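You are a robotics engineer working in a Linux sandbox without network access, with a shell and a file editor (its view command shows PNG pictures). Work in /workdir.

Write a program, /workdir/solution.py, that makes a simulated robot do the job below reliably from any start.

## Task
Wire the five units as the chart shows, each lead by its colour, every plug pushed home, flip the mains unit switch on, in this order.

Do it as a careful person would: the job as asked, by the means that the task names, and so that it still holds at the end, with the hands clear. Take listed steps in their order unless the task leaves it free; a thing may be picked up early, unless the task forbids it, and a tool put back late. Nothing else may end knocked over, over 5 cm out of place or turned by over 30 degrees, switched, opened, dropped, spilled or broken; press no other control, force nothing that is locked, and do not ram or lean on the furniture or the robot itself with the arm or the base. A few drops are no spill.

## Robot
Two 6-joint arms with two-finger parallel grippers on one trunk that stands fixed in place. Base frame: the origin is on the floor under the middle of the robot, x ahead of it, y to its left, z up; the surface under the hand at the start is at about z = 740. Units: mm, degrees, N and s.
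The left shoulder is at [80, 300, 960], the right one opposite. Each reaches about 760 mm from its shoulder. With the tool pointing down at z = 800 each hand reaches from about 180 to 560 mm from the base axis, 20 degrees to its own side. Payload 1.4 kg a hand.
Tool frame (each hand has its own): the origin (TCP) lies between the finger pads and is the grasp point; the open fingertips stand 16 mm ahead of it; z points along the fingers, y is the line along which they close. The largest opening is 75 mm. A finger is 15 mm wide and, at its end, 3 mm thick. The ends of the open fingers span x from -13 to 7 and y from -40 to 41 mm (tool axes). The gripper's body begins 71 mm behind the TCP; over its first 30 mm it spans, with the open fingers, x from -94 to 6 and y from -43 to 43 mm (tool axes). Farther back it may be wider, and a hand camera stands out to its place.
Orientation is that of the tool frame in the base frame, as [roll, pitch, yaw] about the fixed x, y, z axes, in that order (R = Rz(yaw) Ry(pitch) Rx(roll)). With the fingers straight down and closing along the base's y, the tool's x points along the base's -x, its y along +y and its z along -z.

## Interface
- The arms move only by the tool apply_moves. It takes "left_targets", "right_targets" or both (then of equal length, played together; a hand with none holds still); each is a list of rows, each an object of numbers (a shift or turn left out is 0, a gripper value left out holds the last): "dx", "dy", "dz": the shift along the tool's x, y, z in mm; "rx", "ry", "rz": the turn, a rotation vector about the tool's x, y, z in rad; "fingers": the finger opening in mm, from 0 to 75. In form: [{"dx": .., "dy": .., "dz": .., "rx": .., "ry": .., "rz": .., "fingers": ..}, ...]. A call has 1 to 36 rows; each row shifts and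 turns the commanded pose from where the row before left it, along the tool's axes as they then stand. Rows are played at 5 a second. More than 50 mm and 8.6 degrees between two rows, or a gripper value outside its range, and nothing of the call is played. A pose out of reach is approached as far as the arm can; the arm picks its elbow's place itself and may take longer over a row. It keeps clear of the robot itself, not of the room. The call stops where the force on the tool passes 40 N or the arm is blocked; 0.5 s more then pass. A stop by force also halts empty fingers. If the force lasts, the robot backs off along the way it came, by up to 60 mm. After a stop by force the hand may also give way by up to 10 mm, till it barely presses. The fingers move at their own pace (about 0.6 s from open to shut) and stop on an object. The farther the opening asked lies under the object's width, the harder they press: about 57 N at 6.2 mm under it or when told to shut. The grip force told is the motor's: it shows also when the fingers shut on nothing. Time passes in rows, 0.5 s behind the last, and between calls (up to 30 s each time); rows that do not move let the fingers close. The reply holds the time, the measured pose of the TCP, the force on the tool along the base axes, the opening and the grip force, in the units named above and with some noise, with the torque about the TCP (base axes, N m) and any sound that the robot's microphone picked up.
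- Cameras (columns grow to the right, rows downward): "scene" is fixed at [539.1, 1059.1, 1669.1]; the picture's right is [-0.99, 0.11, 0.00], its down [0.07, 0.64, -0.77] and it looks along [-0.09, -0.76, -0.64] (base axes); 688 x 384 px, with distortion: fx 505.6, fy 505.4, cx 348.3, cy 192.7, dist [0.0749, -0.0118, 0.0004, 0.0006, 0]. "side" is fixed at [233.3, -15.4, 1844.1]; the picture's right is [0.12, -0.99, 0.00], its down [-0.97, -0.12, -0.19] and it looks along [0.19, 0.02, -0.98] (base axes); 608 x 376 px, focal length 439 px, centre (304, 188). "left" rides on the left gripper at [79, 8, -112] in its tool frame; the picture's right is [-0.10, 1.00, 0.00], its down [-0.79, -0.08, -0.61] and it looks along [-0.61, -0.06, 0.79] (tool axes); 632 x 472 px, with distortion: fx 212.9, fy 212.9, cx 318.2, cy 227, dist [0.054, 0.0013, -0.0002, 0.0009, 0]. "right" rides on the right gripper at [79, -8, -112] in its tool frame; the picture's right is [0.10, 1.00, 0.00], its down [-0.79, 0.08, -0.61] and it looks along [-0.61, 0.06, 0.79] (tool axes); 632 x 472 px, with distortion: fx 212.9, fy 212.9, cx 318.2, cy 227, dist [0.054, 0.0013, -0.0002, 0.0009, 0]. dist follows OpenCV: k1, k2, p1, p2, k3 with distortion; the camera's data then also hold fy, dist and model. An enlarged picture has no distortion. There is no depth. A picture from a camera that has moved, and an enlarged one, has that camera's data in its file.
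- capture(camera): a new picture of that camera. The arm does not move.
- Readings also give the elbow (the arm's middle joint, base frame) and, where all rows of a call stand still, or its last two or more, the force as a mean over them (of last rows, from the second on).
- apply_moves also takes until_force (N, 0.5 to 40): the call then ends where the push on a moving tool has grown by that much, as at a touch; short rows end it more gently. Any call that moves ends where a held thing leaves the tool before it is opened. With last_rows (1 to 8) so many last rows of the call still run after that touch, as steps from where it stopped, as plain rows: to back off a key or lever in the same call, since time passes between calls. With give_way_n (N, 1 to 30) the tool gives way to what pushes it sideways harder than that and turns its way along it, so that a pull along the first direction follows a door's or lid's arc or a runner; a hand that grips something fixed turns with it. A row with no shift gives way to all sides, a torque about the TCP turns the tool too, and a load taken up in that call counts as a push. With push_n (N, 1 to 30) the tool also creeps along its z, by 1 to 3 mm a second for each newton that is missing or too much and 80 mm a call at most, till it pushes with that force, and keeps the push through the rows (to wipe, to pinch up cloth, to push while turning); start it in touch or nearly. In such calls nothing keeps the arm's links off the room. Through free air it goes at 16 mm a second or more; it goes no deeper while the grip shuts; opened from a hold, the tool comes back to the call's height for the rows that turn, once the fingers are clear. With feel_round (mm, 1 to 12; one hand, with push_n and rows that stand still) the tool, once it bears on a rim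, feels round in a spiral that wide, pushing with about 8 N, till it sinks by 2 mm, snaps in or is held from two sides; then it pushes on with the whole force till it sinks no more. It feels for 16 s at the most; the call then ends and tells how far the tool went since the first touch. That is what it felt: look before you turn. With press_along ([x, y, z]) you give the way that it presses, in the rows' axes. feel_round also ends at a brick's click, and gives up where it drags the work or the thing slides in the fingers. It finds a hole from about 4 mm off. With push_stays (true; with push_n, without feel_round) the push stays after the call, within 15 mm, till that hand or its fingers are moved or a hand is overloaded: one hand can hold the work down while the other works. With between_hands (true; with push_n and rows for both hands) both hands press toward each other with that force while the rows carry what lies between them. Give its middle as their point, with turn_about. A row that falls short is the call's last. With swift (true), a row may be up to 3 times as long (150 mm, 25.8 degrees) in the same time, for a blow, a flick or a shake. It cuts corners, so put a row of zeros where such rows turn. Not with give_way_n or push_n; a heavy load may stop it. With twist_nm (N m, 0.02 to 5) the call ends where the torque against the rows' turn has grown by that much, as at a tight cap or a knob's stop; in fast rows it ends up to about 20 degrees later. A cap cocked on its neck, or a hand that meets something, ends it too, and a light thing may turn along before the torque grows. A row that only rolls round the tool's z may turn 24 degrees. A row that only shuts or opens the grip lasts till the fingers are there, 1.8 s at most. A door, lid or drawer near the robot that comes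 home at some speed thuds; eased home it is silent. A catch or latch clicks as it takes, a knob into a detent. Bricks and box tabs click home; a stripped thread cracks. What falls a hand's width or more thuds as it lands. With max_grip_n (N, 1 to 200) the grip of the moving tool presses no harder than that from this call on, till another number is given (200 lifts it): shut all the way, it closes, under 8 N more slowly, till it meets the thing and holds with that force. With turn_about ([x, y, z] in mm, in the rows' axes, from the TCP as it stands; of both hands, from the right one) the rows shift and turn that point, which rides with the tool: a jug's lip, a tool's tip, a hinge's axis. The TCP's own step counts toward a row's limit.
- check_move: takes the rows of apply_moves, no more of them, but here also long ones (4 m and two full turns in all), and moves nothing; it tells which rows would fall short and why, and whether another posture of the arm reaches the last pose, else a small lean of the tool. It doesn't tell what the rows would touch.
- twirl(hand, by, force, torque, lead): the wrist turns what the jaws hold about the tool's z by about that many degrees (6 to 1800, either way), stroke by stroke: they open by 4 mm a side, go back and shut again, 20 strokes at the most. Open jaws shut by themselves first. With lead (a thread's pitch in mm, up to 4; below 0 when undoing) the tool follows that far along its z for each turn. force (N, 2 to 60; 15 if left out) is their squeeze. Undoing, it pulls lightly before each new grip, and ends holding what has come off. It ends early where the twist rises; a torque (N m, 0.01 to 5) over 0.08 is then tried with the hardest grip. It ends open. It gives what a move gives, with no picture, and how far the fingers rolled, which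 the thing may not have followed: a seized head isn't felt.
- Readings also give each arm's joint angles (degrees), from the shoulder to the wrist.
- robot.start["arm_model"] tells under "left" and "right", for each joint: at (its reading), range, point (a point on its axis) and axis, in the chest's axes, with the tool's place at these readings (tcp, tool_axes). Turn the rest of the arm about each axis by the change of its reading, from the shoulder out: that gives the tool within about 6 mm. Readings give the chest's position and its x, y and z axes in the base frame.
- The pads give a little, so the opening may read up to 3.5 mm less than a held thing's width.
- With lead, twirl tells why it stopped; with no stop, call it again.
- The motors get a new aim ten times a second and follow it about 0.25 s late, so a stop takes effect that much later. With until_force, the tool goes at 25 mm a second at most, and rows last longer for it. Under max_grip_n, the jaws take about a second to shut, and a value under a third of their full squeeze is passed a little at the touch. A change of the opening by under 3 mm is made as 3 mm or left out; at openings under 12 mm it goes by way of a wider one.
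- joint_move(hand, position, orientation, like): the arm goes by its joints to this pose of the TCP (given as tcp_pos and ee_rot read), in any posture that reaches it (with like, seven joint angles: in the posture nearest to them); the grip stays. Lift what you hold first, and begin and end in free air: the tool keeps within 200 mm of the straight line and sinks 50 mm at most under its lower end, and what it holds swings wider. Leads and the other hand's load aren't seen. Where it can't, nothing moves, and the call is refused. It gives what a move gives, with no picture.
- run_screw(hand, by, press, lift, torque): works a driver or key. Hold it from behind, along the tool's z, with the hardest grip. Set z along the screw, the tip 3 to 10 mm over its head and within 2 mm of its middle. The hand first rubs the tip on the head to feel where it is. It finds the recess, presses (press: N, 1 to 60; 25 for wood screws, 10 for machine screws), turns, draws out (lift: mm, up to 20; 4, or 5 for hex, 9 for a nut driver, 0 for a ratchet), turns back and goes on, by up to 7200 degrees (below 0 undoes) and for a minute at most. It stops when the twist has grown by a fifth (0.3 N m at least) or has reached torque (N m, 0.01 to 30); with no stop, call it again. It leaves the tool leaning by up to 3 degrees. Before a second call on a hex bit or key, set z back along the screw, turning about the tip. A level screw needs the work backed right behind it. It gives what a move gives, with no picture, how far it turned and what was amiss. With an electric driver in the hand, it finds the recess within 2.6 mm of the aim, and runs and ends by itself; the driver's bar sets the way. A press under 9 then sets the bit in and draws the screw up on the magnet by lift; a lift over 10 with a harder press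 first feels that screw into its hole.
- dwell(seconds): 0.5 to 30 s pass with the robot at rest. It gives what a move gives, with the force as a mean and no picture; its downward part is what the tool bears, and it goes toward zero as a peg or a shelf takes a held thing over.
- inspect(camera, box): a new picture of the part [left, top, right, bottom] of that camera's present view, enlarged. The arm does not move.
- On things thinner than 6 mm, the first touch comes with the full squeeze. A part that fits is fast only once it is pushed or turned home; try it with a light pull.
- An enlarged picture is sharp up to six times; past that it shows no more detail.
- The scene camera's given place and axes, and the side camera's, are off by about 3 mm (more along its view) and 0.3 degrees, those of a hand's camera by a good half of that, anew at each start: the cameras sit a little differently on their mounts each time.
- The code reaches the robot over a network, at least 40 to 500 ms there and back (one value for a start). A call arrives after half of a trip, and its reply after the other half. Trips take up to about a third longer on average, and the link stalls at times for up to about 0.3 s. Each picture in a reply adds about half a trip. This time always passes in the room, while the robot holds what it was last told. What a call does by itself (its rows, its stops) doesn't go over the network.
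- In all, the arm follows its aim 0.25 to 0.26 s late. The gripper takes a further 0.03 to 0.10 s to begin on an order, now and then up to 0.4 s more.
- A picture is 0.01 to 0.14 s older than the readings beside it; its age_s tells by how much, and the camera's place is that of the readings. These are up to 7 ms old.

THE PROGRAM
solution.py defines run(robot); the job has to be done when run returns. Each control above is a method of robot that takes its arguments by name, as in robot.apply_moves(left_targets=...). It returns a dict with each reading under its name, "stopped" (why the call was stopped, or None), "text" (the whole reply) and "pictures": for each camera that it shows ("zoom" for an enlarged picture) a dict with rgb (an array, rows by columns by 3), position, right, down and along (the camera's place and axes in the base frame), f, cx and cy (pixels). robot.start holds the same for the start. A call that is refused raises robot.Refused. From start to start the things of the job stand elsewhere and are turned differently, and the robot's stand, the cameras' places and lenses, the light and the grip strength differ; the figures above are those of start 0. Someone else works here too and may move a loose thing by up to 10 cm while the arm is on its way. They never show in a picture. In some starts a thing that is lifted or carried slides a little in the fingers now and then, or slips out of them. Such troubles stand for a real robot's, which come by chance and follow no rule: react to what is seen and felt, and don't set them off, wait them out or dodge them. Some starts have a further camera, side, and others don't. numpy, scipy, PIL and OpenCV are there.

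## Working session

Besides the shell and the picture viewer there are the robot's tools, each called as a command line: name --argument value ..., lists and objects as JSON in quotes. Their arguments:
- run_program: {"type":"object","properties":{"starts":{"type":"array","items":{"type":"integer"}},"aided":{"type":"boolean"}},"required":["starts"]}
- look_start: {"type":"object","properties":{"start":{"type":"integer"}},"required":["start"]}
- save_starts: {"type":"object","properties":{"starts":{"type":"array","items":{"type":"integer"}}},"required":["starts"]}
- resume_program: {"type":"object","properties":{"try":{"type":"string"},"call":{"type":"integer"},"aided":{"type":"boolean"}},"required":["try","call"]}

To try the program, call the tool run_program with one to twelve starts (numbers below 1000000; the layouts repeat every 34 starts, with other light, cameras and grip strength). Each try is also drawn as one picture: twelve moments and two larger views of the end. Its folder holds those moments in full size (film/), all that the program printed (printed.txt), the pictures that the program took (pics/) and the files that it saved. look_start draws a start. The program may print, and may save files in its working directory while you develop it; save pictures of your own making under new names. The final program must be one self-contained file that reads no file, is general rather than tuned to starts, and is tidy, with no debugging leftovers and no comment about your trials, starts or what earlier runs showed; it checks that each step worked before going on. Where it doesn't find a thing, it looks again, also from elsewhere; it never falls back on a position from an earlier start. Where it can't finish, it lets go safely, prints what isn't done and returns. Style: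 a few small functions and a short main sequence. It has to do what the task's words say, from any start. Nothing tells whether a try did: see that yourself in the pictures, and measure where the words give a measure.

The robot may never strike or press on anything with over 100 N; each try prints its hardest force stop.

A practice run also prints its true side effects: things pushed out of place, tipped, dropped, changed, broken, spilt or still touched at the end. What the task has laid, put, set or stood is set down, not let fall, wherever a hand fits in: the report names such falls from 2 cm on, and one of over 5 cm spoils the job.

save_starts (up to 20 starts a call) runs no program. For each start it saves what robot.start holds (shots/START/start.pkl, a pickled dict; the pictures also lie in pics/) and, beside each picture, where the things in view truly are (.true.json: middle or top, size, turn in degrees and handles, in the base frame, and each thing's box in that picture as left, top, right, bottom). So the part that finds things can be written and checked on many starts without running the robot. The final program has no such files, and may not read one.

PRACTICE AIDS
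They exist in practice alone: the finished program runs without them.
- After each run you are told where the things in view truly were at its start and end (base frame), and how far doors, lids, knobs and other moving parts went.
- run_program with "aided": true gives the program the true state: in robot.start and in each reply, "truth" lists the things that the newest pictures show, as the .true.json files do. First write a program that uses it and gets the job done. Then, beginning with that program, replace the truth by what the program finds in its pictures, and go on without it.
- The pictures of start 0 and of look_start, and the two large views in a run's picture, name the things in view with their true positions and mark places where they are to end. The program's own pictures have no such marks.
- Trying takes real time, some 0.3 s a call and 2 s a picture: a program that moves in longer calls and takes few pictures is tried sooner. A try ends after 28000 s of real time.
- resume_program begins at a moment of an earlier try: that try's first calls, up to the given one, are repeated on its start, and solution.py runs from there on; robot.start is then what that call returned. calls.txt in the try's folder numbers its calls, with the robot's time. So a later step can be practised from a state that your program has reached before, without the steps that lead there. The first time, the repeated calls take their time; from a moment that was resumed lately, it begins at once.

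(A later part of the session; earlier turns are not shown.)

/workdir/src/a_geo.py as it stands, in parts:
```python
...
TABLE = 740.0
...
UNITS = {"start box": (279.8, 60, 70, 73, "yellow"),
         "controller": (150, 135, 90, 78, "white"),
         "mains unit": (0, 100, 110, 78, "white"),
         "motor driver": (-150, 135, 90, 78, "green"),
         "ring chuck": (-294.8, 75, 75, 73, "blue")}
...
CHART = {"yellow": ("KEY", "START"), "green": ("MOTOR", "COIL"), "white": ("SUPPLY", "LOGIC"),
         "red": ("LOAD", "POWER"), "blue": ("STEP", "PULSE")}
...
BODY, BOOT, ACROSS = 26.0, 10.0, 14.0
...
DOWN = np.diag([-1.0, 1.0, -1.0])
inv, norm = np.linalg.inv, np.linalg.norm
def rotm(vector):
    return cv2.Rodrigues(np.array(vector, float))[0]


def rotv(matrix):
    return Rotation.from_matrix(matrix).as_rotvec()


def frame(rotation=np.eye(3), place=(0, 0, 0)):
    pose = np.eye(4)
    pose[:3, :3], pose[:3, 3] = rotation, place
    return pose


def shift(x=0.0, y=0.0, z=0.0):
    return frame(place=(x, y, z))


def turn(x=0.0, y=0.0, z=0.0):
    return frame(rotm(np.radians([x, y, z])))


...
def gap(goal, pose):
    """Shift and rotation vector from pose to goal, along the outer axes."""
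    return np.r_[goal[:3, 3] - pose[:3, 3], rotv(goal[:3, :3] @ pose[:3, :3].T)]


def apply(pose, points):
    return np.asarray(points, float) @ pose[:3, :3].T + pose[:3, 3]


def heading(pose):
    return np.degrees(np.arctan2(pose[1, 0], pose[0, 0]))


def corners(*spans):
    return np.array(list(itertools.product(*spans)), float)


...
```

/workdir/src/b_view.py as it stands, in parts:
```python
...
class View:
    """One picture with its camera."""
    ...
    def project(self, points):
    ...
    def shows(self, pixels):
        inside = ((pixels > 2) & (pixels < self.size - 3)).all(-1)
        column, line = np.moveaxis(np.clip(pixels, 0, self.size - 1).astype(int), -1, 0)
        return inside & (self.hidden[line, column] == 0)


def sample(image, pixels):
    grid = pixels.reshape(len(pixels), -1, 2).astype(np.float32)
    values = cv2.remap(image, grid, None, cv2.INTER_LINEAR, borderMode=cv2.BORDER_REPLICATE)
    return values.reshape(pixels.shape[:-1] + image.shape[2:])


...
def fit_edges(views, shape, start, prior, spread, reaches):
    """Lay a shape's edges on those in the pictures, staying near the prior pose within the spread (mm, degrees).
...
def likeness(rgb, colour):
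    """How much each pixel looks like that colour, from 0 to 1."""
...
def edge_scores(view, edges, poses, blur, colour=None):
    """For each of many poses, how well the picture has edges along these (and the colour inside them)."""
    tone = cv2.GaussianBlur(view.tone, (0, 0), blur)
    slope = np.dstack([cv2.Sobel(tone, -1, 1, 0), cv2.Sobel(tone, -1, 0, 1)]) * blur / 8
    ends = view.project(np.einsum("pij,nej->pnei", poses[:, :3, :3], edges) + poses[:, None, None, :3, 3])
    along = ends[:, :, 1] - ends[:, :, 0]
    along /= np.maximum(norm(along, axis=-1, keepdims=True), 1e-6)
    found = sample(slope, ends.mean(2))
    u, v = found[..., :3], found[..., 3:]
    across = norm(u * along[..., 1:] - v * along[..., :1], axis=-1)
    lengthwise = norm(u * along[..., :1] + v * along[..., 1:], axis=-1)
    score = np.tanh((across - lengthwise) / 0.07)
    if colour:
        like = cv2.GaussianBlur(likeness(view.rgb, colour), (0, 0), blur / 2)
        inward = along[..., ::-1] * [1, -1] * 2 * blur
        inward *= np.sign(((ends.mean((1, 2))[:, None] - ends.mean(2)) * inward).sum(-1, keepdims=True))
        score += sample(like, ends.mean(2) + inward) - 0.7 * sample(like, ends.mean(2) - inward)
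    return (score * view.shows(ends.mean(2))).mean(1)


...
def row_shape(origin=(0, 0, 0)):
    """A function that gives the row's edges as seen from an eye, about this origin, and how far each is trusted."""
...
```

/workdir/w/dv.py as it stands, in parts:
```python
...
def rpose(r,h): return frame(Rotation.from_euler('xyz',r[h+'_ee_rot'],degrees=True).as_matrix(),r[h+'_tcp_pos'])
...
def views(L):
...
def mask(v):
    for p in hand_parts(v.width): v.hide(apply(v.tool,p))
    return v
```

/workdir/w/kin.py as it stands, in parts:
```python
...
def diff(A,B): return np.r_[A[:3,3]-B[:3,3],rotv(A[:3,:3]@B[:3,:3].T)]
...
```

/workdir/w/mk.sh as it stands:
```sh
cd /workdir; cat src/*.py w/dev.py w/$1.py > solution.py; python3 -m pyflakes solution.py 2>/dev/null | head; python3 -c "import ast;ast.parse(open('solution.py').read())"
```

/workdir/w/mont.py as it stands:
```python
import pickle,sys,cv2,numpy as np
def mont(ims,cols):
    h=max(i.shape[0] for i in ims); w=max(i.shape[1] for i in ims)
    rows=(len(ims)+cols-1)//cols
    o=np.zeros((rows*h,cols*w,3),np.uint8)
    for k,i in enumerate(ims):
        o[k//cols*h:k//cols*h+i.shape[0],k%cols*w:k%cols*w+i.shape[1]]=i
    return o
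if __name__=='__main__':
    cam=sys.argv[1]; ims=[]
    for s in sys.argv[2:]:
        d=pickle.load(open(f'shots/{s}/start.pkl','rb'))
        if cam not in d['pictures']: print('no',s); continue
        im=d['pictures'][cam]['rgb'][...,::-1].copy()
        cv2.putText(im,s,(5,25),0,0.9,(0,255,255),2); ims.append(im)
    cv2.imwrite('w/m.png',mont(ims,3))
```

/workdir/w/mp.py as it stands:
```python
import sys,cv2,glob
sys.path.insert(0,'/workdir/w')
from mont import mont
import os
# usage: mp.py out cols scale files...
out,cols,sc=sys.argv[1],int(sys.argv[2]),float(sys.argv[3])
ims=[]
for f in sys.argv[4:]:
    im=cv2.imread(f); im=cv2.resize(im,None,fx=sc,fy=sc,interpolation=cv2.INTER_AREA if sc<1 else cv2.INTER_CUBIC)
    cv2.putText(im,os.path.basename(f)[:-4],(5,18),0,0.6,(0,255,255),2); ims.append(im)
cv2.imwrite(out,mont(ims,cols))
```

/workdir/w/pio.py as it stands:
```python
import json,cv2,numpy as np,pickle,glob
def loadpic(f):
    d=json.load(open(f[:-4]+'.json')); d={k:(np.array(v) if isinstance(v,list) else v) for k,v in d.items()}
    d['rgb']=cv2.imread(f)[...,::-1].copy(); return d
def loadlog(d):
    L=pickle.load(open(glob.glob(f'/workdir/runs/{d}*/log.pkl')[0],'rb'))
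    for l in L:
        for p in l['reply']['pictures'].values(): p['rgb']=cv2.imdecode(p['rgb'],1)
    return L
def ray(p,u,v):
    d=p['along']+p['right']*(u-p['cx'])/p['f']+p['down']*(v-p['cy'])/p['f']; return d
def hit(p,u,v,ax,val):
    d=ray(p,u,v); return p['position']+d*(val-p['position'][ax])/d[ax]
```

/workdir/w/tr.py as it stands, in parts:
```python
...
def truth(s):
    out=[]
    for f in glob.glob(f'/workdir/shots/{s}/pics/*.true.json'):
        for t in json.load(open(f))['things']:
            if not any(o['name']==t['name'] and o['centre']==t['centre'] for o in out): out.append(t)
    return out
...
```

View /workdir/w/m.png

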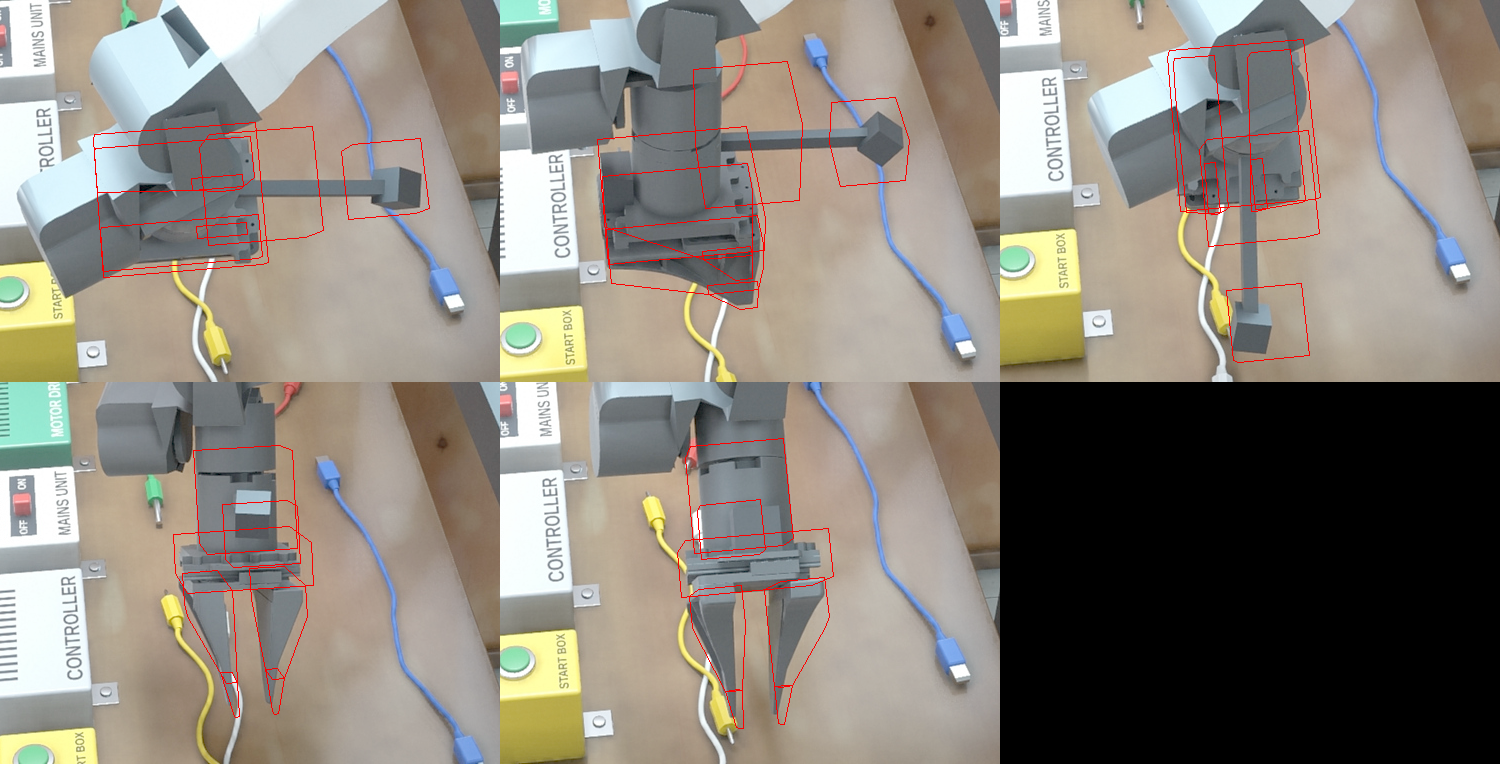

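```bash
cd /workdir && python3 - <<'E'
import pickle,numpy as np
np.set_printoptions(precision=2,suppress=True,linewidth=200)
for s in (0,1,2,3,5,8,13,21,30,34,68):
    d=pickle.load(open(f'shots/{s}/start.pkl','rb')); p=d['pictures']
    print(s,d['chest position'],np.array(d['chest axes']).diagonal(),d['left_tcp_pos'],p['scene']['position'],p['scene']['along'],p['scene']['f'],p['scene']['rgb'].shape,p['side']['position'],p['left']['f'],p['left']['cx'],p['left']['cy'],p['left']['rgb'].shape,d['arm_model']['left']['point'][0])
E
cat > src/c_arm.py <<'E'


# ---------------------------------------------------------------- the arms

JOINTS = [0, 1, 3, 4, 5, 6]
STIFFNESS = np.array([80, 80, 80, 10, 10, 10]) * 1e3  # N mm for each radian
SHAKE = np.radians([0.9, 1.6, -1.3, 1.6, 1.3, 1.3])  # frees every joint from its friction


class Arm:
    """One arm: its kinematics, its last readings and the pose that it was last told to take (aim)."""

    def __init__(self, robot, hand):
        self.robot, self.hand, self.side = robot, hand, 1 if hand == "left" else -1
        model, chest = robot.start["arm_model"][hand], np.array(robot.start["chest position"])
        self.rest = np.radians(model["at"])[JOINTS]
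        self.low, self.high = np.radians(model["range"])[JOINTS].T
        self.points = np.array(model["point"])[JOINTS] + chest
        self.axes = np.array([axis / norm(axis) for axis in np.array(model["axis"])[JOINTS]])
        self.rest_pose = frame(rotm(rotv(np.array(model["tool_axes"]).T)), model["tcp"] + chest)
        wrist = self.points[5] + self.axes[5] * ((self.points[4] - self.points[5]) @ self.axes[5])
        self.wrist = apply(inv(self.rest_pose), wrist)
        self.links = norm(np.diff([*self.points[1:4], wrist], axis=0), axis=1)
        self.zero = 0
        self.zero = self.rest - self.inverse(self.rest_pose)
        self.read(robot.start)
        self.aim = self.pose

    def forward(self, angles):
        """The tool's pose at these joint angles, and the Jacobian."""
        pose, axes, points = np.eye(4), [], []
        for axis, point, angle in zip(self.axes, self.points, angles - self.rest):
            axes.append(pose[:3, :3] @ axis)
            points.append(apply(pose, point))
            rotation = rotm(axis * angle)
            pose = pose @ frame(rotation, point - rotation @ point)
        pose = pose @ self.rest_pose
        return pose, np.c_[np.cross(axes, pose[:3, 3] - points), axes].T

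    def inverse(self, poses):
        """The joint angles for one pose or many, whatever the joints' limits."""
        x, y, z = (poses[..., :3, :3] @ self.wrist + poses[..., :3, 3] - self.points[0]).T
        yaw = np.arctan2(y, x)
        hand = Rotation.from_rotvec(np.multiply.outer(yaw, (0, 0, -1))).as_matrix() @ poses[..., :3, :3] @ DOWN
        pitch, swing, roll = Rotation.from_matrix(hand).as_euler("YXZ").T
        (upper, fore, drop), shoulder = self.links, self.points[1] - self.points[0]
        out = np.hypot(x, y) - norm(shoulder[:2]) + drop * np.sin(pitch)
        up = z - shoulder[2] + drop * np.cos(pitch)
        bend = np.arccos(np.clip((out ** 2 + up ** 2 - upper ** 2 - fore ** 2) / (2 * upper * fore), -1, 1))
        lean = np.arctan2(out, up) - np.arctan2(fore * np.sin(bend), upper + fore * np.cos(bend))
        return np.stack([-yaw, lean, bend, pitch - lean - bend, swing, roll], -1) + self.zero

    def leeway(self, poses):
        """By how many degrees the joints stay off their limits, and the elbow off being stretched."""
        angles = self.inverse(poses)
        room = np.minimum(angles - self.low, self.high - angles) - np.radians([0, 0, 28, 0, 15, 0])
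        return np.degrees(np.minimum(room, self.high - angles).min())

    def read(self, reply):
        def own(name):
            return reply[f"{self.hand}_{name}"]
        self.pose = frame(Rotation.from_euler("xyz", own("ee_rot"), degrees=True).as_matrix(), own("tcp_pos"))
        self.force, self.opening, self.reply = np.array(own("ft_force")), own("width"), reply
        self.stopped = reply["stopped"]
        if self.stopped:
            self.aim = self.pose

    def travel(self, goal):
        """Go through free air by the joints."""
        euler = Rotation.from_matrix(goal[:3, :3]).as_euler("xyz", degrees=True)
        reply = self.robot.joint_move(hand=self.hand, position=goal[:3, 3].tolist(), orientation=euler.tolist())
        self.aim = goal
        self.read(reply)

    def play(self, poses, fingers=None, **options):
        """Go through these poses, five a second."""
        for first in range(0, len(poses), 36):
            rows = []
            for pose in poses[first:first + 36]:
                step = gap(inv(self.aim) @ pose, np.eye(4))
                rows.append(dict(zip(("dx", "dy", "dz", "rx", "ry", "rz"), step.tolist())))
                self.aim = pose
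            if fingers is not None:
                rows[0]["fingers"] = fingers
            self.read(self.robot.apply_moves(**{self.hand + "_targets": rows}, **options))
            if self.stopped:
                return

    def glide(self, goal, pace=20, **options):
        self.play(line(self.aim, goal, pace), **options)

    def grip(self, opening):
        self.play([self.aim], opening)

    def bent(self, pose, change):
        """The pose with the joints turned by that much."""
        angles = self.inverse(pose)
        return self.forward(angles + change)[0] @ inv(self.forward(angles)[0]) @ pose

    def shake(self, goal, rows=14, strength=1.0):
        """Poses that swing every joint about the goal, less and less, so that friction holds none aside."""
        sizes = np.linspace(strength, 0.3, rows) * (-1) ** np.arange(rows)
        return [self.bent(goal, SHAKE * size) for size in sizes] + [goal]

    def pressing(self, pose, point, force):
        """The aim at which the soft joints, with the tool held at this pose, push on the point with that force."""
        load = np.r_[force, np.cross(point - pose[:3, 3], force)]
        return self.bent(pose, self.forward(self.inverse(pose))[1].T @ load / STIFFNESS)

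    def look(self):
        return View(self.robot.capture(camera=self.hand)["pictures"][self.hand])


def line(start, goal, pace):
    """Poses along the straight way, no farther apart than the pace (mm)."""
    way = gap(goal, start)
    count = int(max(norm(way[:3]) / pace, norm(way[3:]) / min(0.13, pace / 100))) + 1
    return [moved(start, way * (k + 1) / count) for k in range(count)]


def moved(pose, way):
    """The pose after a shift and a turn about its own origin, along the outer axes."""
    return frame(rotm(way[3:]) @ pose[:3, :3], pose[:3, 3] + way[:3])


def grasp(tilt):
    """The tool's pose in the frame of the plug that it holds, leaning back by the tilt."""
    return shift(-21, 0, 10) @ turn(y=-tilt) @ frame(DOWN)
E
cat > w/t.py <<'E'
from dv import *
L=loadlog('009')
class R: start=L[0]['reply']
for h in('left','right'):
    a=Arm(R,h); print(np.degrees(a.zero),a.links,a.wrist)
    for l in L[1:60:12]:
        r=l['reply']
        if h+'_tcp_pos' in r: print(np.degrees(a.inverse(rpose(r,h)))-np.array(r[h+'_joint angles'])[JOINTS])
    for x,z,t in((305,1010,15),(290,1000,12),(300,980,10),(320,960,5),(280,1030,20)):
        T=shift(x,230*a.side,z)@turn(y=-t)@frame(DOWN); print(x,z,t,np.degrees(a.inverse(T)),a.leeway(np.array([T,T])),apply(T,(79,8,-112)))
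E
python3 w/t.py
```

```text
0 [0.0, -0.0, 960.1] [1. 1. 1.] [397.8, 300.0, 885.8] [ 539.1 1059.1 1669.1] [-0.09 -0.76 -0.64] 505.6 (384, 688, 3) [ 233.3  -15.4 1844.1] 212.9 318.2 227.0 (472, 632, 3) [60.0, 300.0, -40.9]
1 [0.3, 0.2, 960.0] [1. 1. 1.] [398.4, 304.2, 885.5] [ 291.5 1094.2 2162.9] [ 0.08 -0.62 -0.78] 505.6 (384, 688, 3) [ 144.3  -20.  1810. ] 212.9 318.2 227.0 (472, 632, 3) [60.0, 300.0, -40.9]
2 [-0.0, -0.0, 959.9] [1. 1. 1.] [402.1, 304.7, 885.5] [ 247.3   82.8 1824.5] [ 0.18 -0.07 -0.98] 447.1 (384, 688, 3) [-171.6 1473.  1434.2] 212.9 318.2 227.0 (472, 632, 3) [60.0, 300.0, -40.9]
3 [-0.1, -0.2, 960.1] [1. 1. 1.] [400.7, 300.6, 886.1] [  15.5  838.3 1102.5] [ 0.39 -0.87 -0.29] 505.6 (384, 688, 3) [ 173.7   -8.5 1833.6] 212.9 318.2 227.0 (472, 632, 3) [60.0, 300.0, -40.9]
5 [0.1, 0.1, 960.1] [1. 1. 1.] [399.6, 300.3, 886.2] [ 122.9  -99.3 1849.9] [ 0.26  0.13 -0.96] 367.6 (384, 688, 3) [  26.   811.9 1262.7] 212.9 318.2 227.0 (472, 632, 3) [60.0, 300.0, -40.9]
8 [0.0, -0.2, 960.1] [1. 1. 1.] [398.1, 300.1, 886.1] [-119.6 -365.3 1576. ] [ 0.55  0.46 -0.7 ] 448.2 (384, 688, 3) [ 237.4   76.8 1839.9] 212.9 318.2 227.0 (472, 632, 3) [60.0, 300.0, -40.9]
13 [-0.1, -0.0, 960.0] [1. 1. 1.] [397.7, 303.5, 885.3] [-526.2  964.8 1969.2] [ 0.53 -0.57 -0.63] 505.6 (384, 688, 3) [ 204.7  -28.9 1863.7] 212.9 318.2 227.0 (472, 632, 3) [60.0, 300.0, -40.9]
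21 [-0.1, 0.1, 960.1] [1. 1. 1.] [400.5, 300.5, 884.9] [-335.   809.9 1620.4] [ 0.5  -0.66 -0.56] 505.6 (384, 688, 3) [  95.5 -155.8 1850.5] 212.9 318.2 227.0 (472, 632, 3) [60.0, 300.0, -40.9]
30 [0.2, -0.0, 960.1] [1. 1. 1.] [398.0, 300.3, 885.3] [ -55.1 -291.9 1613.3] [ 0.51  0.39 -0.77] 406.7 (384, 688, 3) [  -1.7   56.1 2114. ] 212.9 318.2 227.0 (472, 632, 3) [60.0, 300.0, -40.9]
34 [0.0, -0.1, 960.0] [1. 1. 1.] [397.9, 296.9, 885.2] [ 133.    -5.8 1818.9] [ 0.29  0.04 -0.96] 434.0 (384, 688, 3) [ 622.7  355.2 2151.9] 212.9 318.2 227.0 (472, 632, 3) [60.0, 300.0, -40.9]
68 [-0.0, -0.2, 960.0] [1. 1. 1.] [397.9, 296.4, 885.5] [ 629.8  575.4 1648. ] [-0.19 -0.51 -0.84] 407.8 (384, 688, 3) [ 124.1 -120.4 1801.7] 212.9 318.2 227.0 (472, 632, 3) [60.0, 300.0, -40.9]
[  0.     0.02  13.74 166.25  90.     0.  ] [263.99 252.31  74.01] [ -43.93    0.07 -166.27]
[-0.01 -0.03  0.03 -0.03 -0.04 -0.04]
[ 0.02 -0.05  0.07 -0.1   0.05  0.06]
[-0.03 -0.08  0.09 -0.    0.    0.07]
305 1010 15 [ 15.97  -7.5  104.01  69.05  94.09  15.45] 18.953295310204695 [ 199.7   238.   1097.74]
290 1000 12 [ 16.35  -8.17 106.72  69.92  93.36  16.01] 18.076466779296293 [ 189.44  238.   1093.13]
300 980 10 [ 15.37  -4.52 108.03  66.84  92.64  15.15] 21.159226469731628 [ 202.75  238.   1076.58]
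320 960 5 [ 13.59   4.33 104.01  66.81  91.18  13.54] 21.19148724658228 [ 231.54  238.   1064.69]
280 1030 20 [ 18.89 -16.19 106.74  70.45  96.36  17.82] 17.548476267709 [ 167.46  238.   1108.23]
[  0.71  -0.    13.76 166.24  91.16  -0.74] [263.99 252.2   73.98] [ -43.91    0.03 -166.33]
[-0.08 -0.05  0.04  0.   -0.04 -0.03]
[-0.12 -0.05  0.04 -0.   -0.04  0.03]
[-54.84  -0.     0.03  -0.05  68.5  114.18]
305 1010 15 [-15.28  -7.5  104.    69.04  87.07 -16.21] 18.957397146441647 [ 199.7  -222.   1097.74]
290 1000 12 [-15.66  -8.17 106.72  69.92  87.8  -16.77] 18.08180684752402 [ 189.44 -222.   1093.13]
300 980 10 [-14.68  -4.51 108.02  66.83  88.51 -15.91] 21.165112237179375 [ 202.75 -222.   1076.58]
320 960 5 [-12.9    4.33 104.    66.8   89.98 -14.3 ] 21.195722778275403 [ 231.54 -222.   1064.69]
280 1030 20 [-18.2  -16.18 106.73  70.45  84.79 -18.59] 17.55344786773229 [ 167.46 -222.   1108.23]
```

```bash
cd /workdir && python3 - <<'E'
s=open('src/c_arm.py').read()
s=s.replace("return np.stack([-yaw, lean, bend, pitch - lean - bend, swing, roll], -1) + self.zero","""yaw, swing, roll = yaw * self.side, swing * self.side, roll * self.side
        return np.stack([-yaw, lean, bend, pitch - lean - bend, swing, roll], -1) + self.zero""")
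open('src/c_arm.py','w').write(s)
E
python3 w/t.py | sed -n 10,13p
cat > w/e8.py <<'E'
def main(robot):
    for h in('left','right'):
        arm=Arm(robot,h); arm.travel(shift(310,210*arm.side,990)@turn(y=-12)@frame(DOWN)); arm.grip(0); robot.tag='survey'
    for h in('left','right'):
        robot.capture(camera=h); robot.inspect(camera=h,box=[158,0,474,236])
        for b in([106,30,317,188],[316,30,527,188]): robot.inspect(camera=h,box=b)
E
sh w/mk.sh e8
```

```text
[  0.01  -0.    13.76 166.24  90.     0.  ] [263.99 252.2   73.98] [ -43.91    0.03 -166.33]
[-0.   -0.05  0.04  0.    0.    0.09]
[ 0.04 -0.05  0.04 -0.    0.    0.03]
[-0.04 -0.    0.03 -0.05  0.06  0.08]
```

run_program --starts '[1,3,7,11,18,30]' --aided true

```text
start 1: the program ran to its end; ended at 6 s after 12 calls; force stops 0; side effects: none; picture: runs/012_start1/film.png
truly, at the start (base frame, mm): yellow lead middle [459.0, 217.0, 744.0]; yellow plug middle [475.0, 330.0, 747.0], turned -8.0 degrees; yellow plug middle [444.0, 105.0, 747.0], turned 172.0 degrees; green lead middle [453.0, -217.0, 744.0]; green plug middle [480.0, -88.0, 747.0], turned -12.0 degrees; green plug middle [427.0, -345.0, 747.0], turned 168.0 degrees; white lead middle [389.0, 169.0, 743.0]; white plug middle [373.0, 303.0, 747.0], turned 7.0 degrees; white plug middle [405.0, 36.0, 747.0], turned -173.0 degrees; red lead middle [300.0, -89.0, 743.0]; red plug middle [275.0, 43.0, 747.0], turned 11.0 degrees; red plug middle [324.0, -222.0, 747.0], turned -169.0 degrees; blue lead middle [369.0, 67.0, 743.0]; blue plug middle [328.0, 240.0, 747.0], turned 13.0 degrees; blue plug middle [410.0, -107.0, 747.0], turned -167.0 degrees; mains unit switch middle [573.0, 49.0, 828.0], slid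 to 0.0 (shut 0.0, open 18.0)
truly, at the end (base frame, mm): yellow lead middle [459.0, 217.0, 744.0]; yellow plug middle [475.0, 330.0, 747.0], turned -8.0 degrees; yellow plug middle [444.0, 105.0, 747.0], turned 172.0 degrees; green lead middle [453.0, -217.0, 744.0]; green plug middle [480.0, -88.0, 747.0], turned -12.0 degrees; green plug middle [427.0, -345.0, 747.0], turned 168.0 degrees; white lead middle [389.0, 169.0, 743.0]; white plug middle [373.0, 303.0, 747.0], turned 7.0 degrees; white plug middle [405.0, 36.0, 747.0], turned -173.0 degrees; red lead middle [300.0, -89.0, 743.0]; red plug middle [275.0, 43.0, 747.0], turned 11.0 degrees; red plug middle [324.0, -222.0, 747.0], turned -169.0 degrees; blue lead middle [369.0, 67.0, 743.0]; blue plug middle [328.0, 240.0, 747.0], turned 13.0 degrees; blue plug middle [410.0, -107.0, 747.0], turned -167.0 degrees; mains unit switch middle [573.0, 49.0, 828.0], slid to 0.0 (shut 0.0, open 18.0)
truly, parts that move: mains unit switch slides from 0 (shut) to 18 (open) mm: 0 at the start, 0 to 0 on the way, 0 at the end
real 8

start 3: the program ran to its end; ended at 12 s after 12 calls; force stops 0; side effects: none; picture: runs/012_start3/film.png
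truly, at the start (base frame, mm): yellow lead middle [460.0, 147.0, 744.0]; yellow plug middle [491.0, 257.0, 747.0], turned -15.0 degrees; yellow plug middle [430.0, 38.0, 747.0], turned 164.0 degrees; green lead middle [472.0, -107.0, 744.0]; green plug middle [479.0, 23.0, 747.0], turned -3.0 degrees; green plug middle [465.0, -238.0, 747.0], turned 177.0 degrees; white lead middle [468.0, 264.0, 744.0]; white plug middle [436.0, 395.0, 747.0], turned 14.0 degrees; white plug middle [500.0, 134.0, 747.0], turned -165.0 degrees; red lead middle [336.0, -180.0, 744.0]; red plug middle [381.0, -53.0, 747.0], turned -20.0 degrees; red plug middle [293.0, -307.0, 747.0], turned 161.0 degrees; blue lead middle [380.0, -34.0, 743.0]; blue plug middle [410.0, 142.0, 747.0], turned -10.0 degrees; blue plug middle [350.0, -209.0, 747.0], turned 170.0 degrees; mains unit switch middle [573.0, 49.0, 828.0], slid to 0.0 (shut 0.0, open 18.0)
truly, at the end (base frame, mm): yellow lead middle [460.0, 147.0, 744.0]; yellow plug middle [491.0, 257.0, 747.0], turned -15.0 degrees; yellow plug middle [430.0, 38.0, 747.0], turned 164.0 degrees; green lead middle [472.0, -107.0, 744.0]; green plug middle [479.0, 23.0, 747.0], turned -3.0 degrees; green plug middle [465.0, -238.0, 747.0], turned 177.0 degrees; white lead middle [468.0, 264.0, 744.0]; white plug middle [436.0, 395.0, 747.0], turned 14.0 degrees; white plug middle [500.0, 134.0, 747.0], turned -165.0 degrees; red lead middle [336.0, -180.0, 744.0]; red plug middle [381.0, -53.0, 747.0], turned -20.0 degrees; red plug middle [293.0, -307.0, 747.0], turned 161.0 degrees; blue lead middle [380.0, -34.0, 743.0]; blue plug middle [410.0, 142.0, 747.0], turned -10.0 degrees; blue plug middle [350.0, -209.0, 747.0], turned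 170.0 degrees; mains unit switch middle [573.0, 49.0, 828.0], slid to 0.0 (shut 0.0, open 18.0)
truly, parts that move: mains unit switch slides from 0 (shut) to 18 (open) mm: 0 at the start, 0 to 0 on the way, 0 at the end
real 11

start 7: the program ran to its end; ended at 6 s after 12 calls; force stops 0; side effects: none; picture: runs/012_start7/film.png
truly, at the start (base frame, mm): yellow lead middle [438.0, 187.0, 744.0]; yellow plug middle [436.0, 301.0, 747.0], turned -2.0 degrees; yellow plug middle [443.0, 72.0, 747.0], turned -179.0 degrees; green lead middle [460.0, -147.0, 745.0]; green plug middle [451.0, -16.0, 747.0], turned 5.0 degrees; green plug middle [463.0, -277.0, 747.0], turned 179.0 degrees; white lead middle [456.0, 253.0, 743.0]; white plug middle [430.0, 385.0, 747.0], turned 10.0 degrees; white plug middle [480.0, 120.0, 747.0], turned -171.0 degrees; red lead middle [465.0, -171.0, 743.0]; red plug middle [516.0, -45.0, 747.0], turned -17.0 degrees; red plug middle [410.0, -295.0, 747.0], turned 160.0 degrees; blue lead middle [284.0, 26.0, 743.0]; blue plug middle [296.0, 204.0, 747.0], turned -4.0 degrees; blue plug middle [271.0, -152.0, 747.0], turned 176.0 degrees; mains unit switch middle [573.0, 49.0, 828.0], slid to 0.0 (shut 0.0, open 18.0)
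truly, at the end (base frame, mm): yellow lead middle [438.0, 187.0, 744.0]; yellow plug middle [436.0, 301.0, 747.0], turned -2.0 degrees; yellow plug middle [443.0, 72.0, 747.0], turned -179.0 degrees; green lead middle [460.0, -147.0, 745.0]; green plug middle [451.0, -16.0, 747.0], turned 5.0 degrees; green plug middle [463.0, -277.0, 747.0], turned 179.0 degrees; white lead middle [456.0, 253.0, 743.0]; white plug middle [430.0, 385.0, 747.0], turned 10.0 degrees; white plug middle [480.0, 120.0, 747.0], turned -171.0 degrees; red lead middle [465.0, -171.0, 743.0]; red plug middle [516.0, -45.0, 747.0], turned -17.0 degrees; red plug middle [410.0, -295.0, 747.0], turned 160.0 degrees; blue lead middle [284.0, 26.0, 743.0]; blue plug middle [296.0, 204.0, 747.0], turned -4.0 degrees; blue plug middle [271.0, -152.0, 747.0], turned 176.0 degrees; mains unit switch middle [573.0, 49.0, 828.0], slid to 0.0 (shut 0.0, open 18.0)
truly, parts that move: mains unit switch slides from 0 (shut) to 18 (open) mm: 0 at the start, 0 to 0 on the way, 0 at the end
real 8

start 11: the program ran to its end; ended at 6 s after 12 calls; force stops 0; side effects: none; picture: runs/012_start11/film.png
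truly, at the start (base frame, mm): yellow lead middle [389.0, 161.0, 749.0]; yellow plug middle [338.0, 264.0, 747.0], turned -153.0 degrees; yellow plug middle [430.0, 55.0, 747.0], turned 21.0 degrees; green lead middle [467.0, -180.0, 744.0]; green plug middle [484.0, -51.0, 747.0], turned -8.0 degrees; green plug middle [450.0, -310.0, 747.0], turned 172.0 degrees; white lead middle [407.0, 232.0, 743.0]; white plug middle [440.0, 362.0, 747.0], turned -13.0 degrees; white plug middle [378.0, 101.0, 747.0], turned 171.0 degrees; red lead middle [278.0, -67.0, 743.0]; red plug middle [298.0, 66.0, 747.0], turned -9.0 degrees; red plug middle [258.0, -200.0, 747.0], turned 171.0 degrees; blue lead middle [322.0, 3.0, 743.0]; blue plug middle [312.0, 181.0, 747.0], turned 3.0 degrees; blue plug middle [332.0, -175.0, 747.0], turned -177.0 degrees; mains unit switch middle [573.0, 49.0, 828.0], slid to 0.0 (shut 0.0, open 18.0)
truly, at the end (base frame, mm): yellow lead middle [389.0, 161.0, 749.0]; yellow plug middle [338.0, 264.0, 747.0], turned -153.0 degrees; yellow plug middle [430.0, 55.0, 747.0], turned 21.0 degrees; green lead middle [467.0, -180.0, 744.0]; green plug middle [484.0, -51.0, 747.0], turned -8.0 degrees; green plug middle [450.0, -310.0, 747.0], turned 172.0 degrees; white lead middle [407.0, 232.0, 743.0]; white plug middle [440.0, 362.0, 747.0], turned -13.0 degrees; white plug middle [378.0, 101.0, 747.0], turned 171.0 degrees; red lead middle [278.0, -67.0, 743.0]; red plug middle [298.0, 66.0, 747.0], turned -9.0 degrees; red plug middle [258.0, -200.0, 747.0], turned 171.0 degrees; blue lead middle [322.0, 3.0, 743.0]; blue plug middle [312.0, 181.0, 747.0], turned 3.0 degrees; blue plug middle [332.0, -175.0, 747.0], turned -177.0 degrees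; mains unit switch middle [573.0, 49.0, 828.0], slid to 0.0 (shut 0.0, open 18.0)
truly, parts that move: mains unit switch slides from 0 (shut) to 18 (open) mm: 0 at the start, 0 to 0 on the way, 0 at the end
real 9

start 18: the program ran to its end; ended at 6 s after 12 calls; force stops 0; side effects: none; picture: runs/012_start18/film.png
truly, at the start (base frame, mm): yellow lead middle [392.0, 243.0, 744.0]; yellow plug middle [384.0, 356.0, 747.0], turned 2.0 degrees; yellow plug middle [392.0, 129.0, 747.0], turned -178.0 degrees; green lead middle [439.0, -229.0, 746.0]; green plug middle [392.0, -107.0, 747.0], turned 27.0 degrees; green plug middle [509.0, -341.0, 747.0], turned -153.0 degrees; white lead middle [371.0, 100.0, 743.0]; white plug middle [378.0, 235.0, 747.0], turned -3.0 degrees; white plug middle [364.0, -34.0, 747.0], turned 177.0 degrees; red lead middle [416.0, -115.0, 743.0]; red plug middle [409.0, 19.0, 747.0], turned 3.0 degrees; red plug middle [423.0, -249.0, 747.0], turned -177.0 degrees; blue lead middle [256.0, 114.0, 743.0]; blue plug middle [232.0, 290.0, 747.0], turned 8.0 degrees; blue plug middle [280.0, -63.0, 747.0], turned -172.0 degrees; mains unit switch middle [523.0, 49.0, 828.0], slid to 0.0 (shut 0.0, open 18.0)
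truly, at the end (base frame, mm): yellow lead middle [392.0, 243.0, 744.0]; yellow plug middle [384.0, 356.0, 747.0], turned 2.0 degrees; yellow plug middle [392.0, 129.0, 747.0], turned -178.0 degrees; green lead middle [439.0, -229.0, 746.0]; green plug middle [392.0, -107.0, 747.0], turned 27.0 degrees; green plug middle [509.0, -341.0, 747.0], turned -153.0 degrees; white lead middle [371.0, 100.0, 743.0]; white plug middle [378.0, 235.0, 747.0], turned -3.0 degrees; white plug middle [364.0, -34.0, 747.0], turned 177.0 degrees; red lead middle [416.0, -115.0, 743.0]; red plug middle [409.0, 19.0, 747.0], turned 3.0 degrees; red plug middle [423.0, -249.0, 747.0], turned -177.0 degrees; blue lead middle [256.0, 114.0, 743.0]; blue plug middle [232.0, 290.0, 747.0], turned 8.0 degrees; blue plug middle [280.0, -63.0, 747.0], turned -172.0 degrees; mains unit switch middle [523.0, 49.0, 828.0], slid to 0.0 (shut 0.0, open 18.0)
truly, parts that move: mains unit switch slides from 0 (shut) to 18 (open) mm: 0 at the start, 0 to 0 on the way, 0 at the end
real 8

start 30: the program ran to its end; ended at 6 s after 12 calls; force stops 0; side effects: none; picture: runs/012_start30/film.png
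truly, at the start (base frame, mm): yellow lead middle [444.0, 266.0, 744.0]; yellow plug middle [442.0, 380.0, 747.0], turned 1.0 degrees; yellow plug middle [447.0, 153.0, 747.0], turned -179.0 degrees; green lead middle [450.0, -100.0, 744.0]; green plug middle [450.0, 31.0, 747.0], turned 0.0 degrees; green plug middle [451.0, -231.0, 747.0], turned -180.0 degrees; white lead middle [401.0, 246.0, 743.0]; white plug middle [397.0, 381.0, 747.0], turned 2.0 degrees; white plug middle [405.0, 112.0, 747.0], turned -178.0 degrees; red lead middle [354.0, -96.0, 743.0]; red plug middle [394.0, 32.0, 747.0], turned -17.0 degrees; red plug middle [314.0, -225.0, 747.0], turned 163.0 degrees; blue lead middle [283.0, 34.0, 743.0]; blue plug middle [234.0, 205.0, 747.0], turned 16.0 degrees; blue plug middle [331.0, -138.0, 747.0], turned -164.0 degrees; mains unit switch middle [573.0, 49.0, 828.0], slid to 0.0 (shut 0.0, open 18.0)
truly, at the end (base frame, mm): yellow lead middle [444.0, 266.0, 744.0]; yellow plug middle [442.0, 380.0, 747.0], turned 1.0 degrees; yellow plug middle [447.0, 153.0, 747.0], turned -179.0 degrees; green lead middle [450.0, -100.0, 744.0]; green plug middle [450.0, 31.0, 747.0], turned 0.0 degrees; green plug middle [451.0, -231.0, 747.0], turned -180.0 degrees; white lead middle [401.0, 246.0, 743.0]; white plug middle [397.0, 381.0, 747.0], turned 2.0 degrees; white plug middle [405.0, 112.0, 747.0], turned -178.0 degrees; red lead middle [354.0, -96.0, 743.0]; red plug middle [394.0, 32.0, 747.0], turned -17.0 degrees; red plug middle [314.0, -225.0, 747.0], turned 163.0 degrees; blue lead middle [283.0, 34.0, 743.0]; blue plug middle [234.0, 205.0, 747.0], turned 16.0 degrees; blue plug middle [331.0, -138.0, 747.0], turned -164.0 degrees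; mains unit switch middle [573.0, 49.0, 828.0], slid to 0.0 (shut 0.0, open 18.0)
truly, parts that move: mains unit switch slides from 0 (shut) to 18 (open) mm: 0 at the start, 0 to 0 on the way, 0 at the end
real 8
```

```bash
cd /workdir && P=runs/012_start7/pics; Q=runs/012_start18/pics; ls $P | grep png | tr '\n' ' '; python3 w/mp.py w/m.png 3 0.75 $(ls $P/*.png | sed -n '5p;6p;10p') $(ls $Q/*.png | sed -n '9p;10p;6p')
```

```text
000_left.png 000_right.png 000_scene.png 000_side.png 005_left.png 006_zoom.png 007_zoom.png 009_zoom.png 010_right.png 011_zoom.png 012_zoom.png 013_zoom.png 
```

View /workdir/w/m.png

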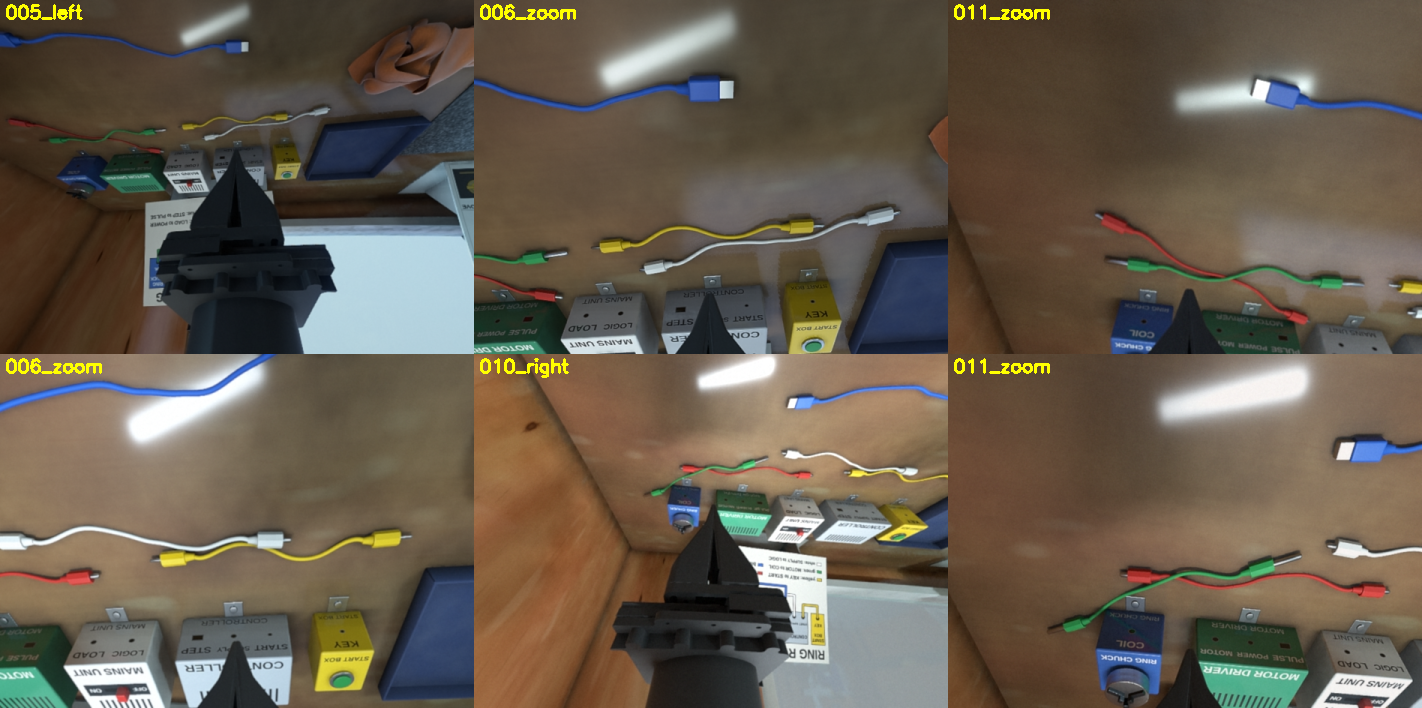

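```bash
cd /workdir && cat > src/d_find.py <<'E'


# ---------------------------------------------------------------- finding things

def flat_poses(places):
    """Poses on the table from rows of x, y and heading."""
    poses = np.tile(shift(z=TABLE), (len(places), 1, 1))
    poses[:, :3, :3] = Rotation.from_euler("z", places[:, 2:], degrees=True).as_matrix()
    poses[:, :2, 3] = places[:, :2]
    return poses


def guess_row(views):
    """The row's pose at which the units' colours fit the pictures best."""
    likes = [{colour: likeness(view.rgb, colour) for colour in CHART} for view in views]
    best = np.array([520.0, 0, 0])
    for span in ((160, 200, 20), (20, 25, 4), (5, 6, 1.5)):
        places = best + corners(*(np.linspace(-1, 1, count) for count in (17, 17, 7))) * span
        poses, score = flat_poses(places), 0
        for y, width, depth, top, colour in UNITS.values():
            across, fill = y + np.linspace(-0.47, 0.47, 5) * width, np.array([0.06, 0.5, 0.94])
            points = np.r_[corners(fill * depth, across, [top]), corners([0], across, fill * top)]
            for view, like in zip(views, likes):
                pixels = view.project(apply_all(poses, points))
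                score = score + np.sqrt(0.05 + (sample(like[colour], pixels) * view.shows(pixels)).mean(1))
        best = places[score.argmax()]
    return flat_poses(best[None])[0]


def sight_row(views, expected, origin=(0, 0, 0), swing=8):
    """Where a hand camera sees a point of the row that is expected at this pose, if the camera may be turned by
    that many degrees against its reading. The first view is the whole picture, the others are enlarged parts."""
    view, shape = views[0], row_shape(origin)
    angles = np.arange(-swing, swing + 1)
    poses = view.pose @ np.array([turn(*a) for a in corners(angles, angles, angles[::2])]) @ inv(view.pose) @ expected
    start = poses[edge_scores(view, shape(apply(inv(expected), view.eye))[0], poses, 1.6).argmax()]
    pose, _ = fit_edges([view], shape, start, start, (15, 15, 15, 3, 3, 3), (5, 4, 3, 2))
    return fit_edges(views, shape, pose, start, (15, 15, 15, 3, 3, 3), (4, 3, 2))


MAP_STEP = 2.0
MAP = np.dstack(np.meshgrid(np.arange(150, 680, MAP_STEP), np.arange(-560, 560, MAP_STEP), TABLE + 8, indexing="ij")
                ).reshape(265, 560, 3)


def colour_maps(views):
    """The table from above: how much each place looks like each colour, and whether it is in sight."""
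    maps, seen = {colour: np.zeros(MAP.shape[:2], np.float32) for colour in CHART}, np.zeros(MAP.shape[:2], bool)
    for view in views:
        pixels = view.project(MAP)
        shown = view.shows(pixels)
        seen |= shown
        for colour, image in maps.items():
            image[shown] = sample(cv2.GaussianBlur(likeness(view.rgb, colour), (0, 0), 0.6), pixels)[shown]
    return maps, seen


def stencils(angle):
    """Averaging masks about a plug's middle: its body, its boot, and the places round it that lack its colour."""
    a, b = (np.mgrid[-20:21, -20:21] * MAP_STEP)
    x, y = a * np.cos(angle) + b * np.sin(angle), b * np.cos(angle) - a * np.sin(angle)
    zones = [(x, -11, 11, y, -5, 5), (x, -26, -14, y, -2, 2), (x, -12, 12, y, 10, 15), (x, -12, 12, y, -15, -10),
             (x, 19, 32, abs(y), -1, 8), (x, -30, -19, abs(y), 6, 11)]
    masks = [np.clip(np.minimum.reduce([u - u0, u1 - u, v - v0, v1 - v]) / MAP_STEP + 0.5, 0, 1)
             for u, u0, u1, v, v0, v1 in zones]
    return [(mask / mask.sum()).astype(np.float32) for mask in masks]


HEADINGS = np.arange(-180, 180, 10)
STENCILS = [stencils(np.radians(angle)) for angle in HEADINGS]


def plug_scores(image):
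    """For each heading and place of a colour map, how much it looks like a plug."""
    scores = []
    for masks in STENCILS:
        body, boot, *around = (cv2.filter2D(image, -1, mask) for mask in masks)
        scores.append(body + 0.6 * np.minimum(boot, body) - 0.6 * np.max(around, 0) - np.mean(around, 0))
    return np.array(scores)


def best_plugs(scores, count):
    """The best places for that many plugs, as (score, pose)."""
    best, found = scores.max(0), []
    for _ in range(count):
        cell = np.unravel_index(best.argmax(), best.shape)
        pose = shift(*MAP[cell][:2], TABLE + ACROSS / 2) @ turn(z=HEADINGS[scores[:, cell[0], cell[1]].argmax()])
        found.append((best[cell], pose @ shift(BODY / 2)))
        best[norm(MAP - MAP[cell], axis=-1) < 24] = -9
    return found
E
python3 - <<'E'
s=open('/workdir/src/a_geo.py').read()
s=s.replace('''def heading(pose):''','''def apply_all(poses, points):
    return np.einsum("pij,...j->p...i", poses[:, :3, :3], points) + poses[:, :3, 3].reshape(-1, *[1] * (points.ndim - 1), 3)


def heading(pose):''')
open('/workdir/src/a_geo.py','w').write(s)
s=open('/workdir/src/b_view.py').read()
s=s.replace('''view.project(np.einsum("pij,nej->pnei", poses[:, :3, :3], edges) + poses[:, None, None, :3, 3])''','view.project(apply_all(poses, edges))')
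open('/workdir/src/b_view.py','w').write(s)
E
cat > w/t.py <<'E'
from dv import *
import time
for s in list(range(0,34,1)):
    d=pickle.load(open(f'/workdir/shots/{s}/start.pkl','rb')); V={k:View(p) for k,p in d['pictures'].items()}
    sw=[t for t in truth(s) if 'switch' in t['name']][0]['centre']; R=np.array([sw[0]-47.3,sw[1]-8.5]); o=[]; t=time.time()
    for names in(['scene'],['left','right'],['scene','left','right']):
        X=guess_row([V[n] for n in names]); o.append(np.r_[X[:2,3]-R,heading(X)].round(0))
    print(s,*o,round(time.time()-t,1))
E
python3 w/t.py
```

```text
0 [23. -6.  3.] [50. -8. -4.] [29. -5.  2.] 1.3
1 [ 19. -14.   3.] [14.  0.  2.] [15.  0.  2.] 1.3
2 [39.  2.  1.] [ 60.  -1. -12.] [28.  2. -1.] 1.3
3 [ 5. -3.  0.] [63. -4.  5.] [29. -4.  0.] 1.3
4 [26. -1. -0.] [ 56. -12.  -7.] [24.  0. -1.] 1.4
5 [19. -2.  3.] [42. 10.  1.] [41. 10.  1.] 1.4
6 [28.  6.  1.] [46. 10. -4.] [24.  6.  0.] 1.3
7 [-4.  4.  0.] [ 91.  -3. -15.] [14. -3.  3.] 1.4
8 [ 7.  1. -1.] [32. -6.  2.] [24. -5.  4.] 1.4
9 [34. -1. -0.] [20. -8.  0.] [32. -2.  0.] 1.3
10 [27. -1. -1.] [14. -2.  3.] [15. -2.  2.] 1.3
11 [38. 11.  0.] [10. -7. -1.] [44. 10.  1.] 1.3
12 [16. -1.  4.] [29.  3. -3.] [14. -2.  1.] 1.3
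13 [-0. 13.  0.] [19. -1.  2.] [23.  6.  1.] 1.3
14 [57. -3. -6.] [12.  1.  1.] [33.  0. -3.] 1.3
15 [22. -1. -1.] [24. -5.  1.] [44. -2. -4.] 1.4
16 [34.  1. -1.] [49. 10. -4.] [37. -1. -0.] 1.3
17 [-1. -2. -0.] [ 78. -13.  -1.] [19. -8.  2.] 1.4
18 [ 6.  2. -0.] [25. -4. -3.] [ 3. -4.  0.] 1.4
19 [ 2. 10. -0.] [32. -1. -2.] [21.  0.  0.] 1.4
20 [6. 0. 0.] [37.  4. -6.] [6. 5. 0.] 1.4
21 [-4.  5.  0.] [ 44. -10.  -7.] [ 19. -12.   2.] 1.4
22 [35. -4. -0.] [56. -1. -1.] [34. -2.  0.] 1.3
23 [14. -1.  2.] [12.  1. -0.] [19.  1.  3.] 1.4
24 [-1.  2.  0.] [18.  1. -2.] [21.  2. -1.] 1.3
25 [17. -9. -1.] [22. -4.  1.] [21. -2. -1.] 1.2
26 [-4. -4.  0.] [42.  0. -4.] [19. -1. -1.] 1.2
27 [ 22.  22. -10.] [25.  8.  2.] [ 9.  6. -1.] 1.2
28 [26.  6.  1.] [91.  2.  4.] [21.  2. -1.] 1.2
29 [13. -3.  0.] [39.  6. -3.] [24.  3.  3.] 1.2
30 [39. -9.  3.] [61.  3. -8.] [42. -9.  3.] 1.2
31 [-17.   7.   1.] [16. -3.  2.] [ 2.  1. -0.] 1.2
32 [ 9.  2. -0.] [14. -6. -2.] [19. -2.  2.] 1.2
33 [31. -6. -1.] [37. 17.  2.] [34. 17.  0.] 1.1
```

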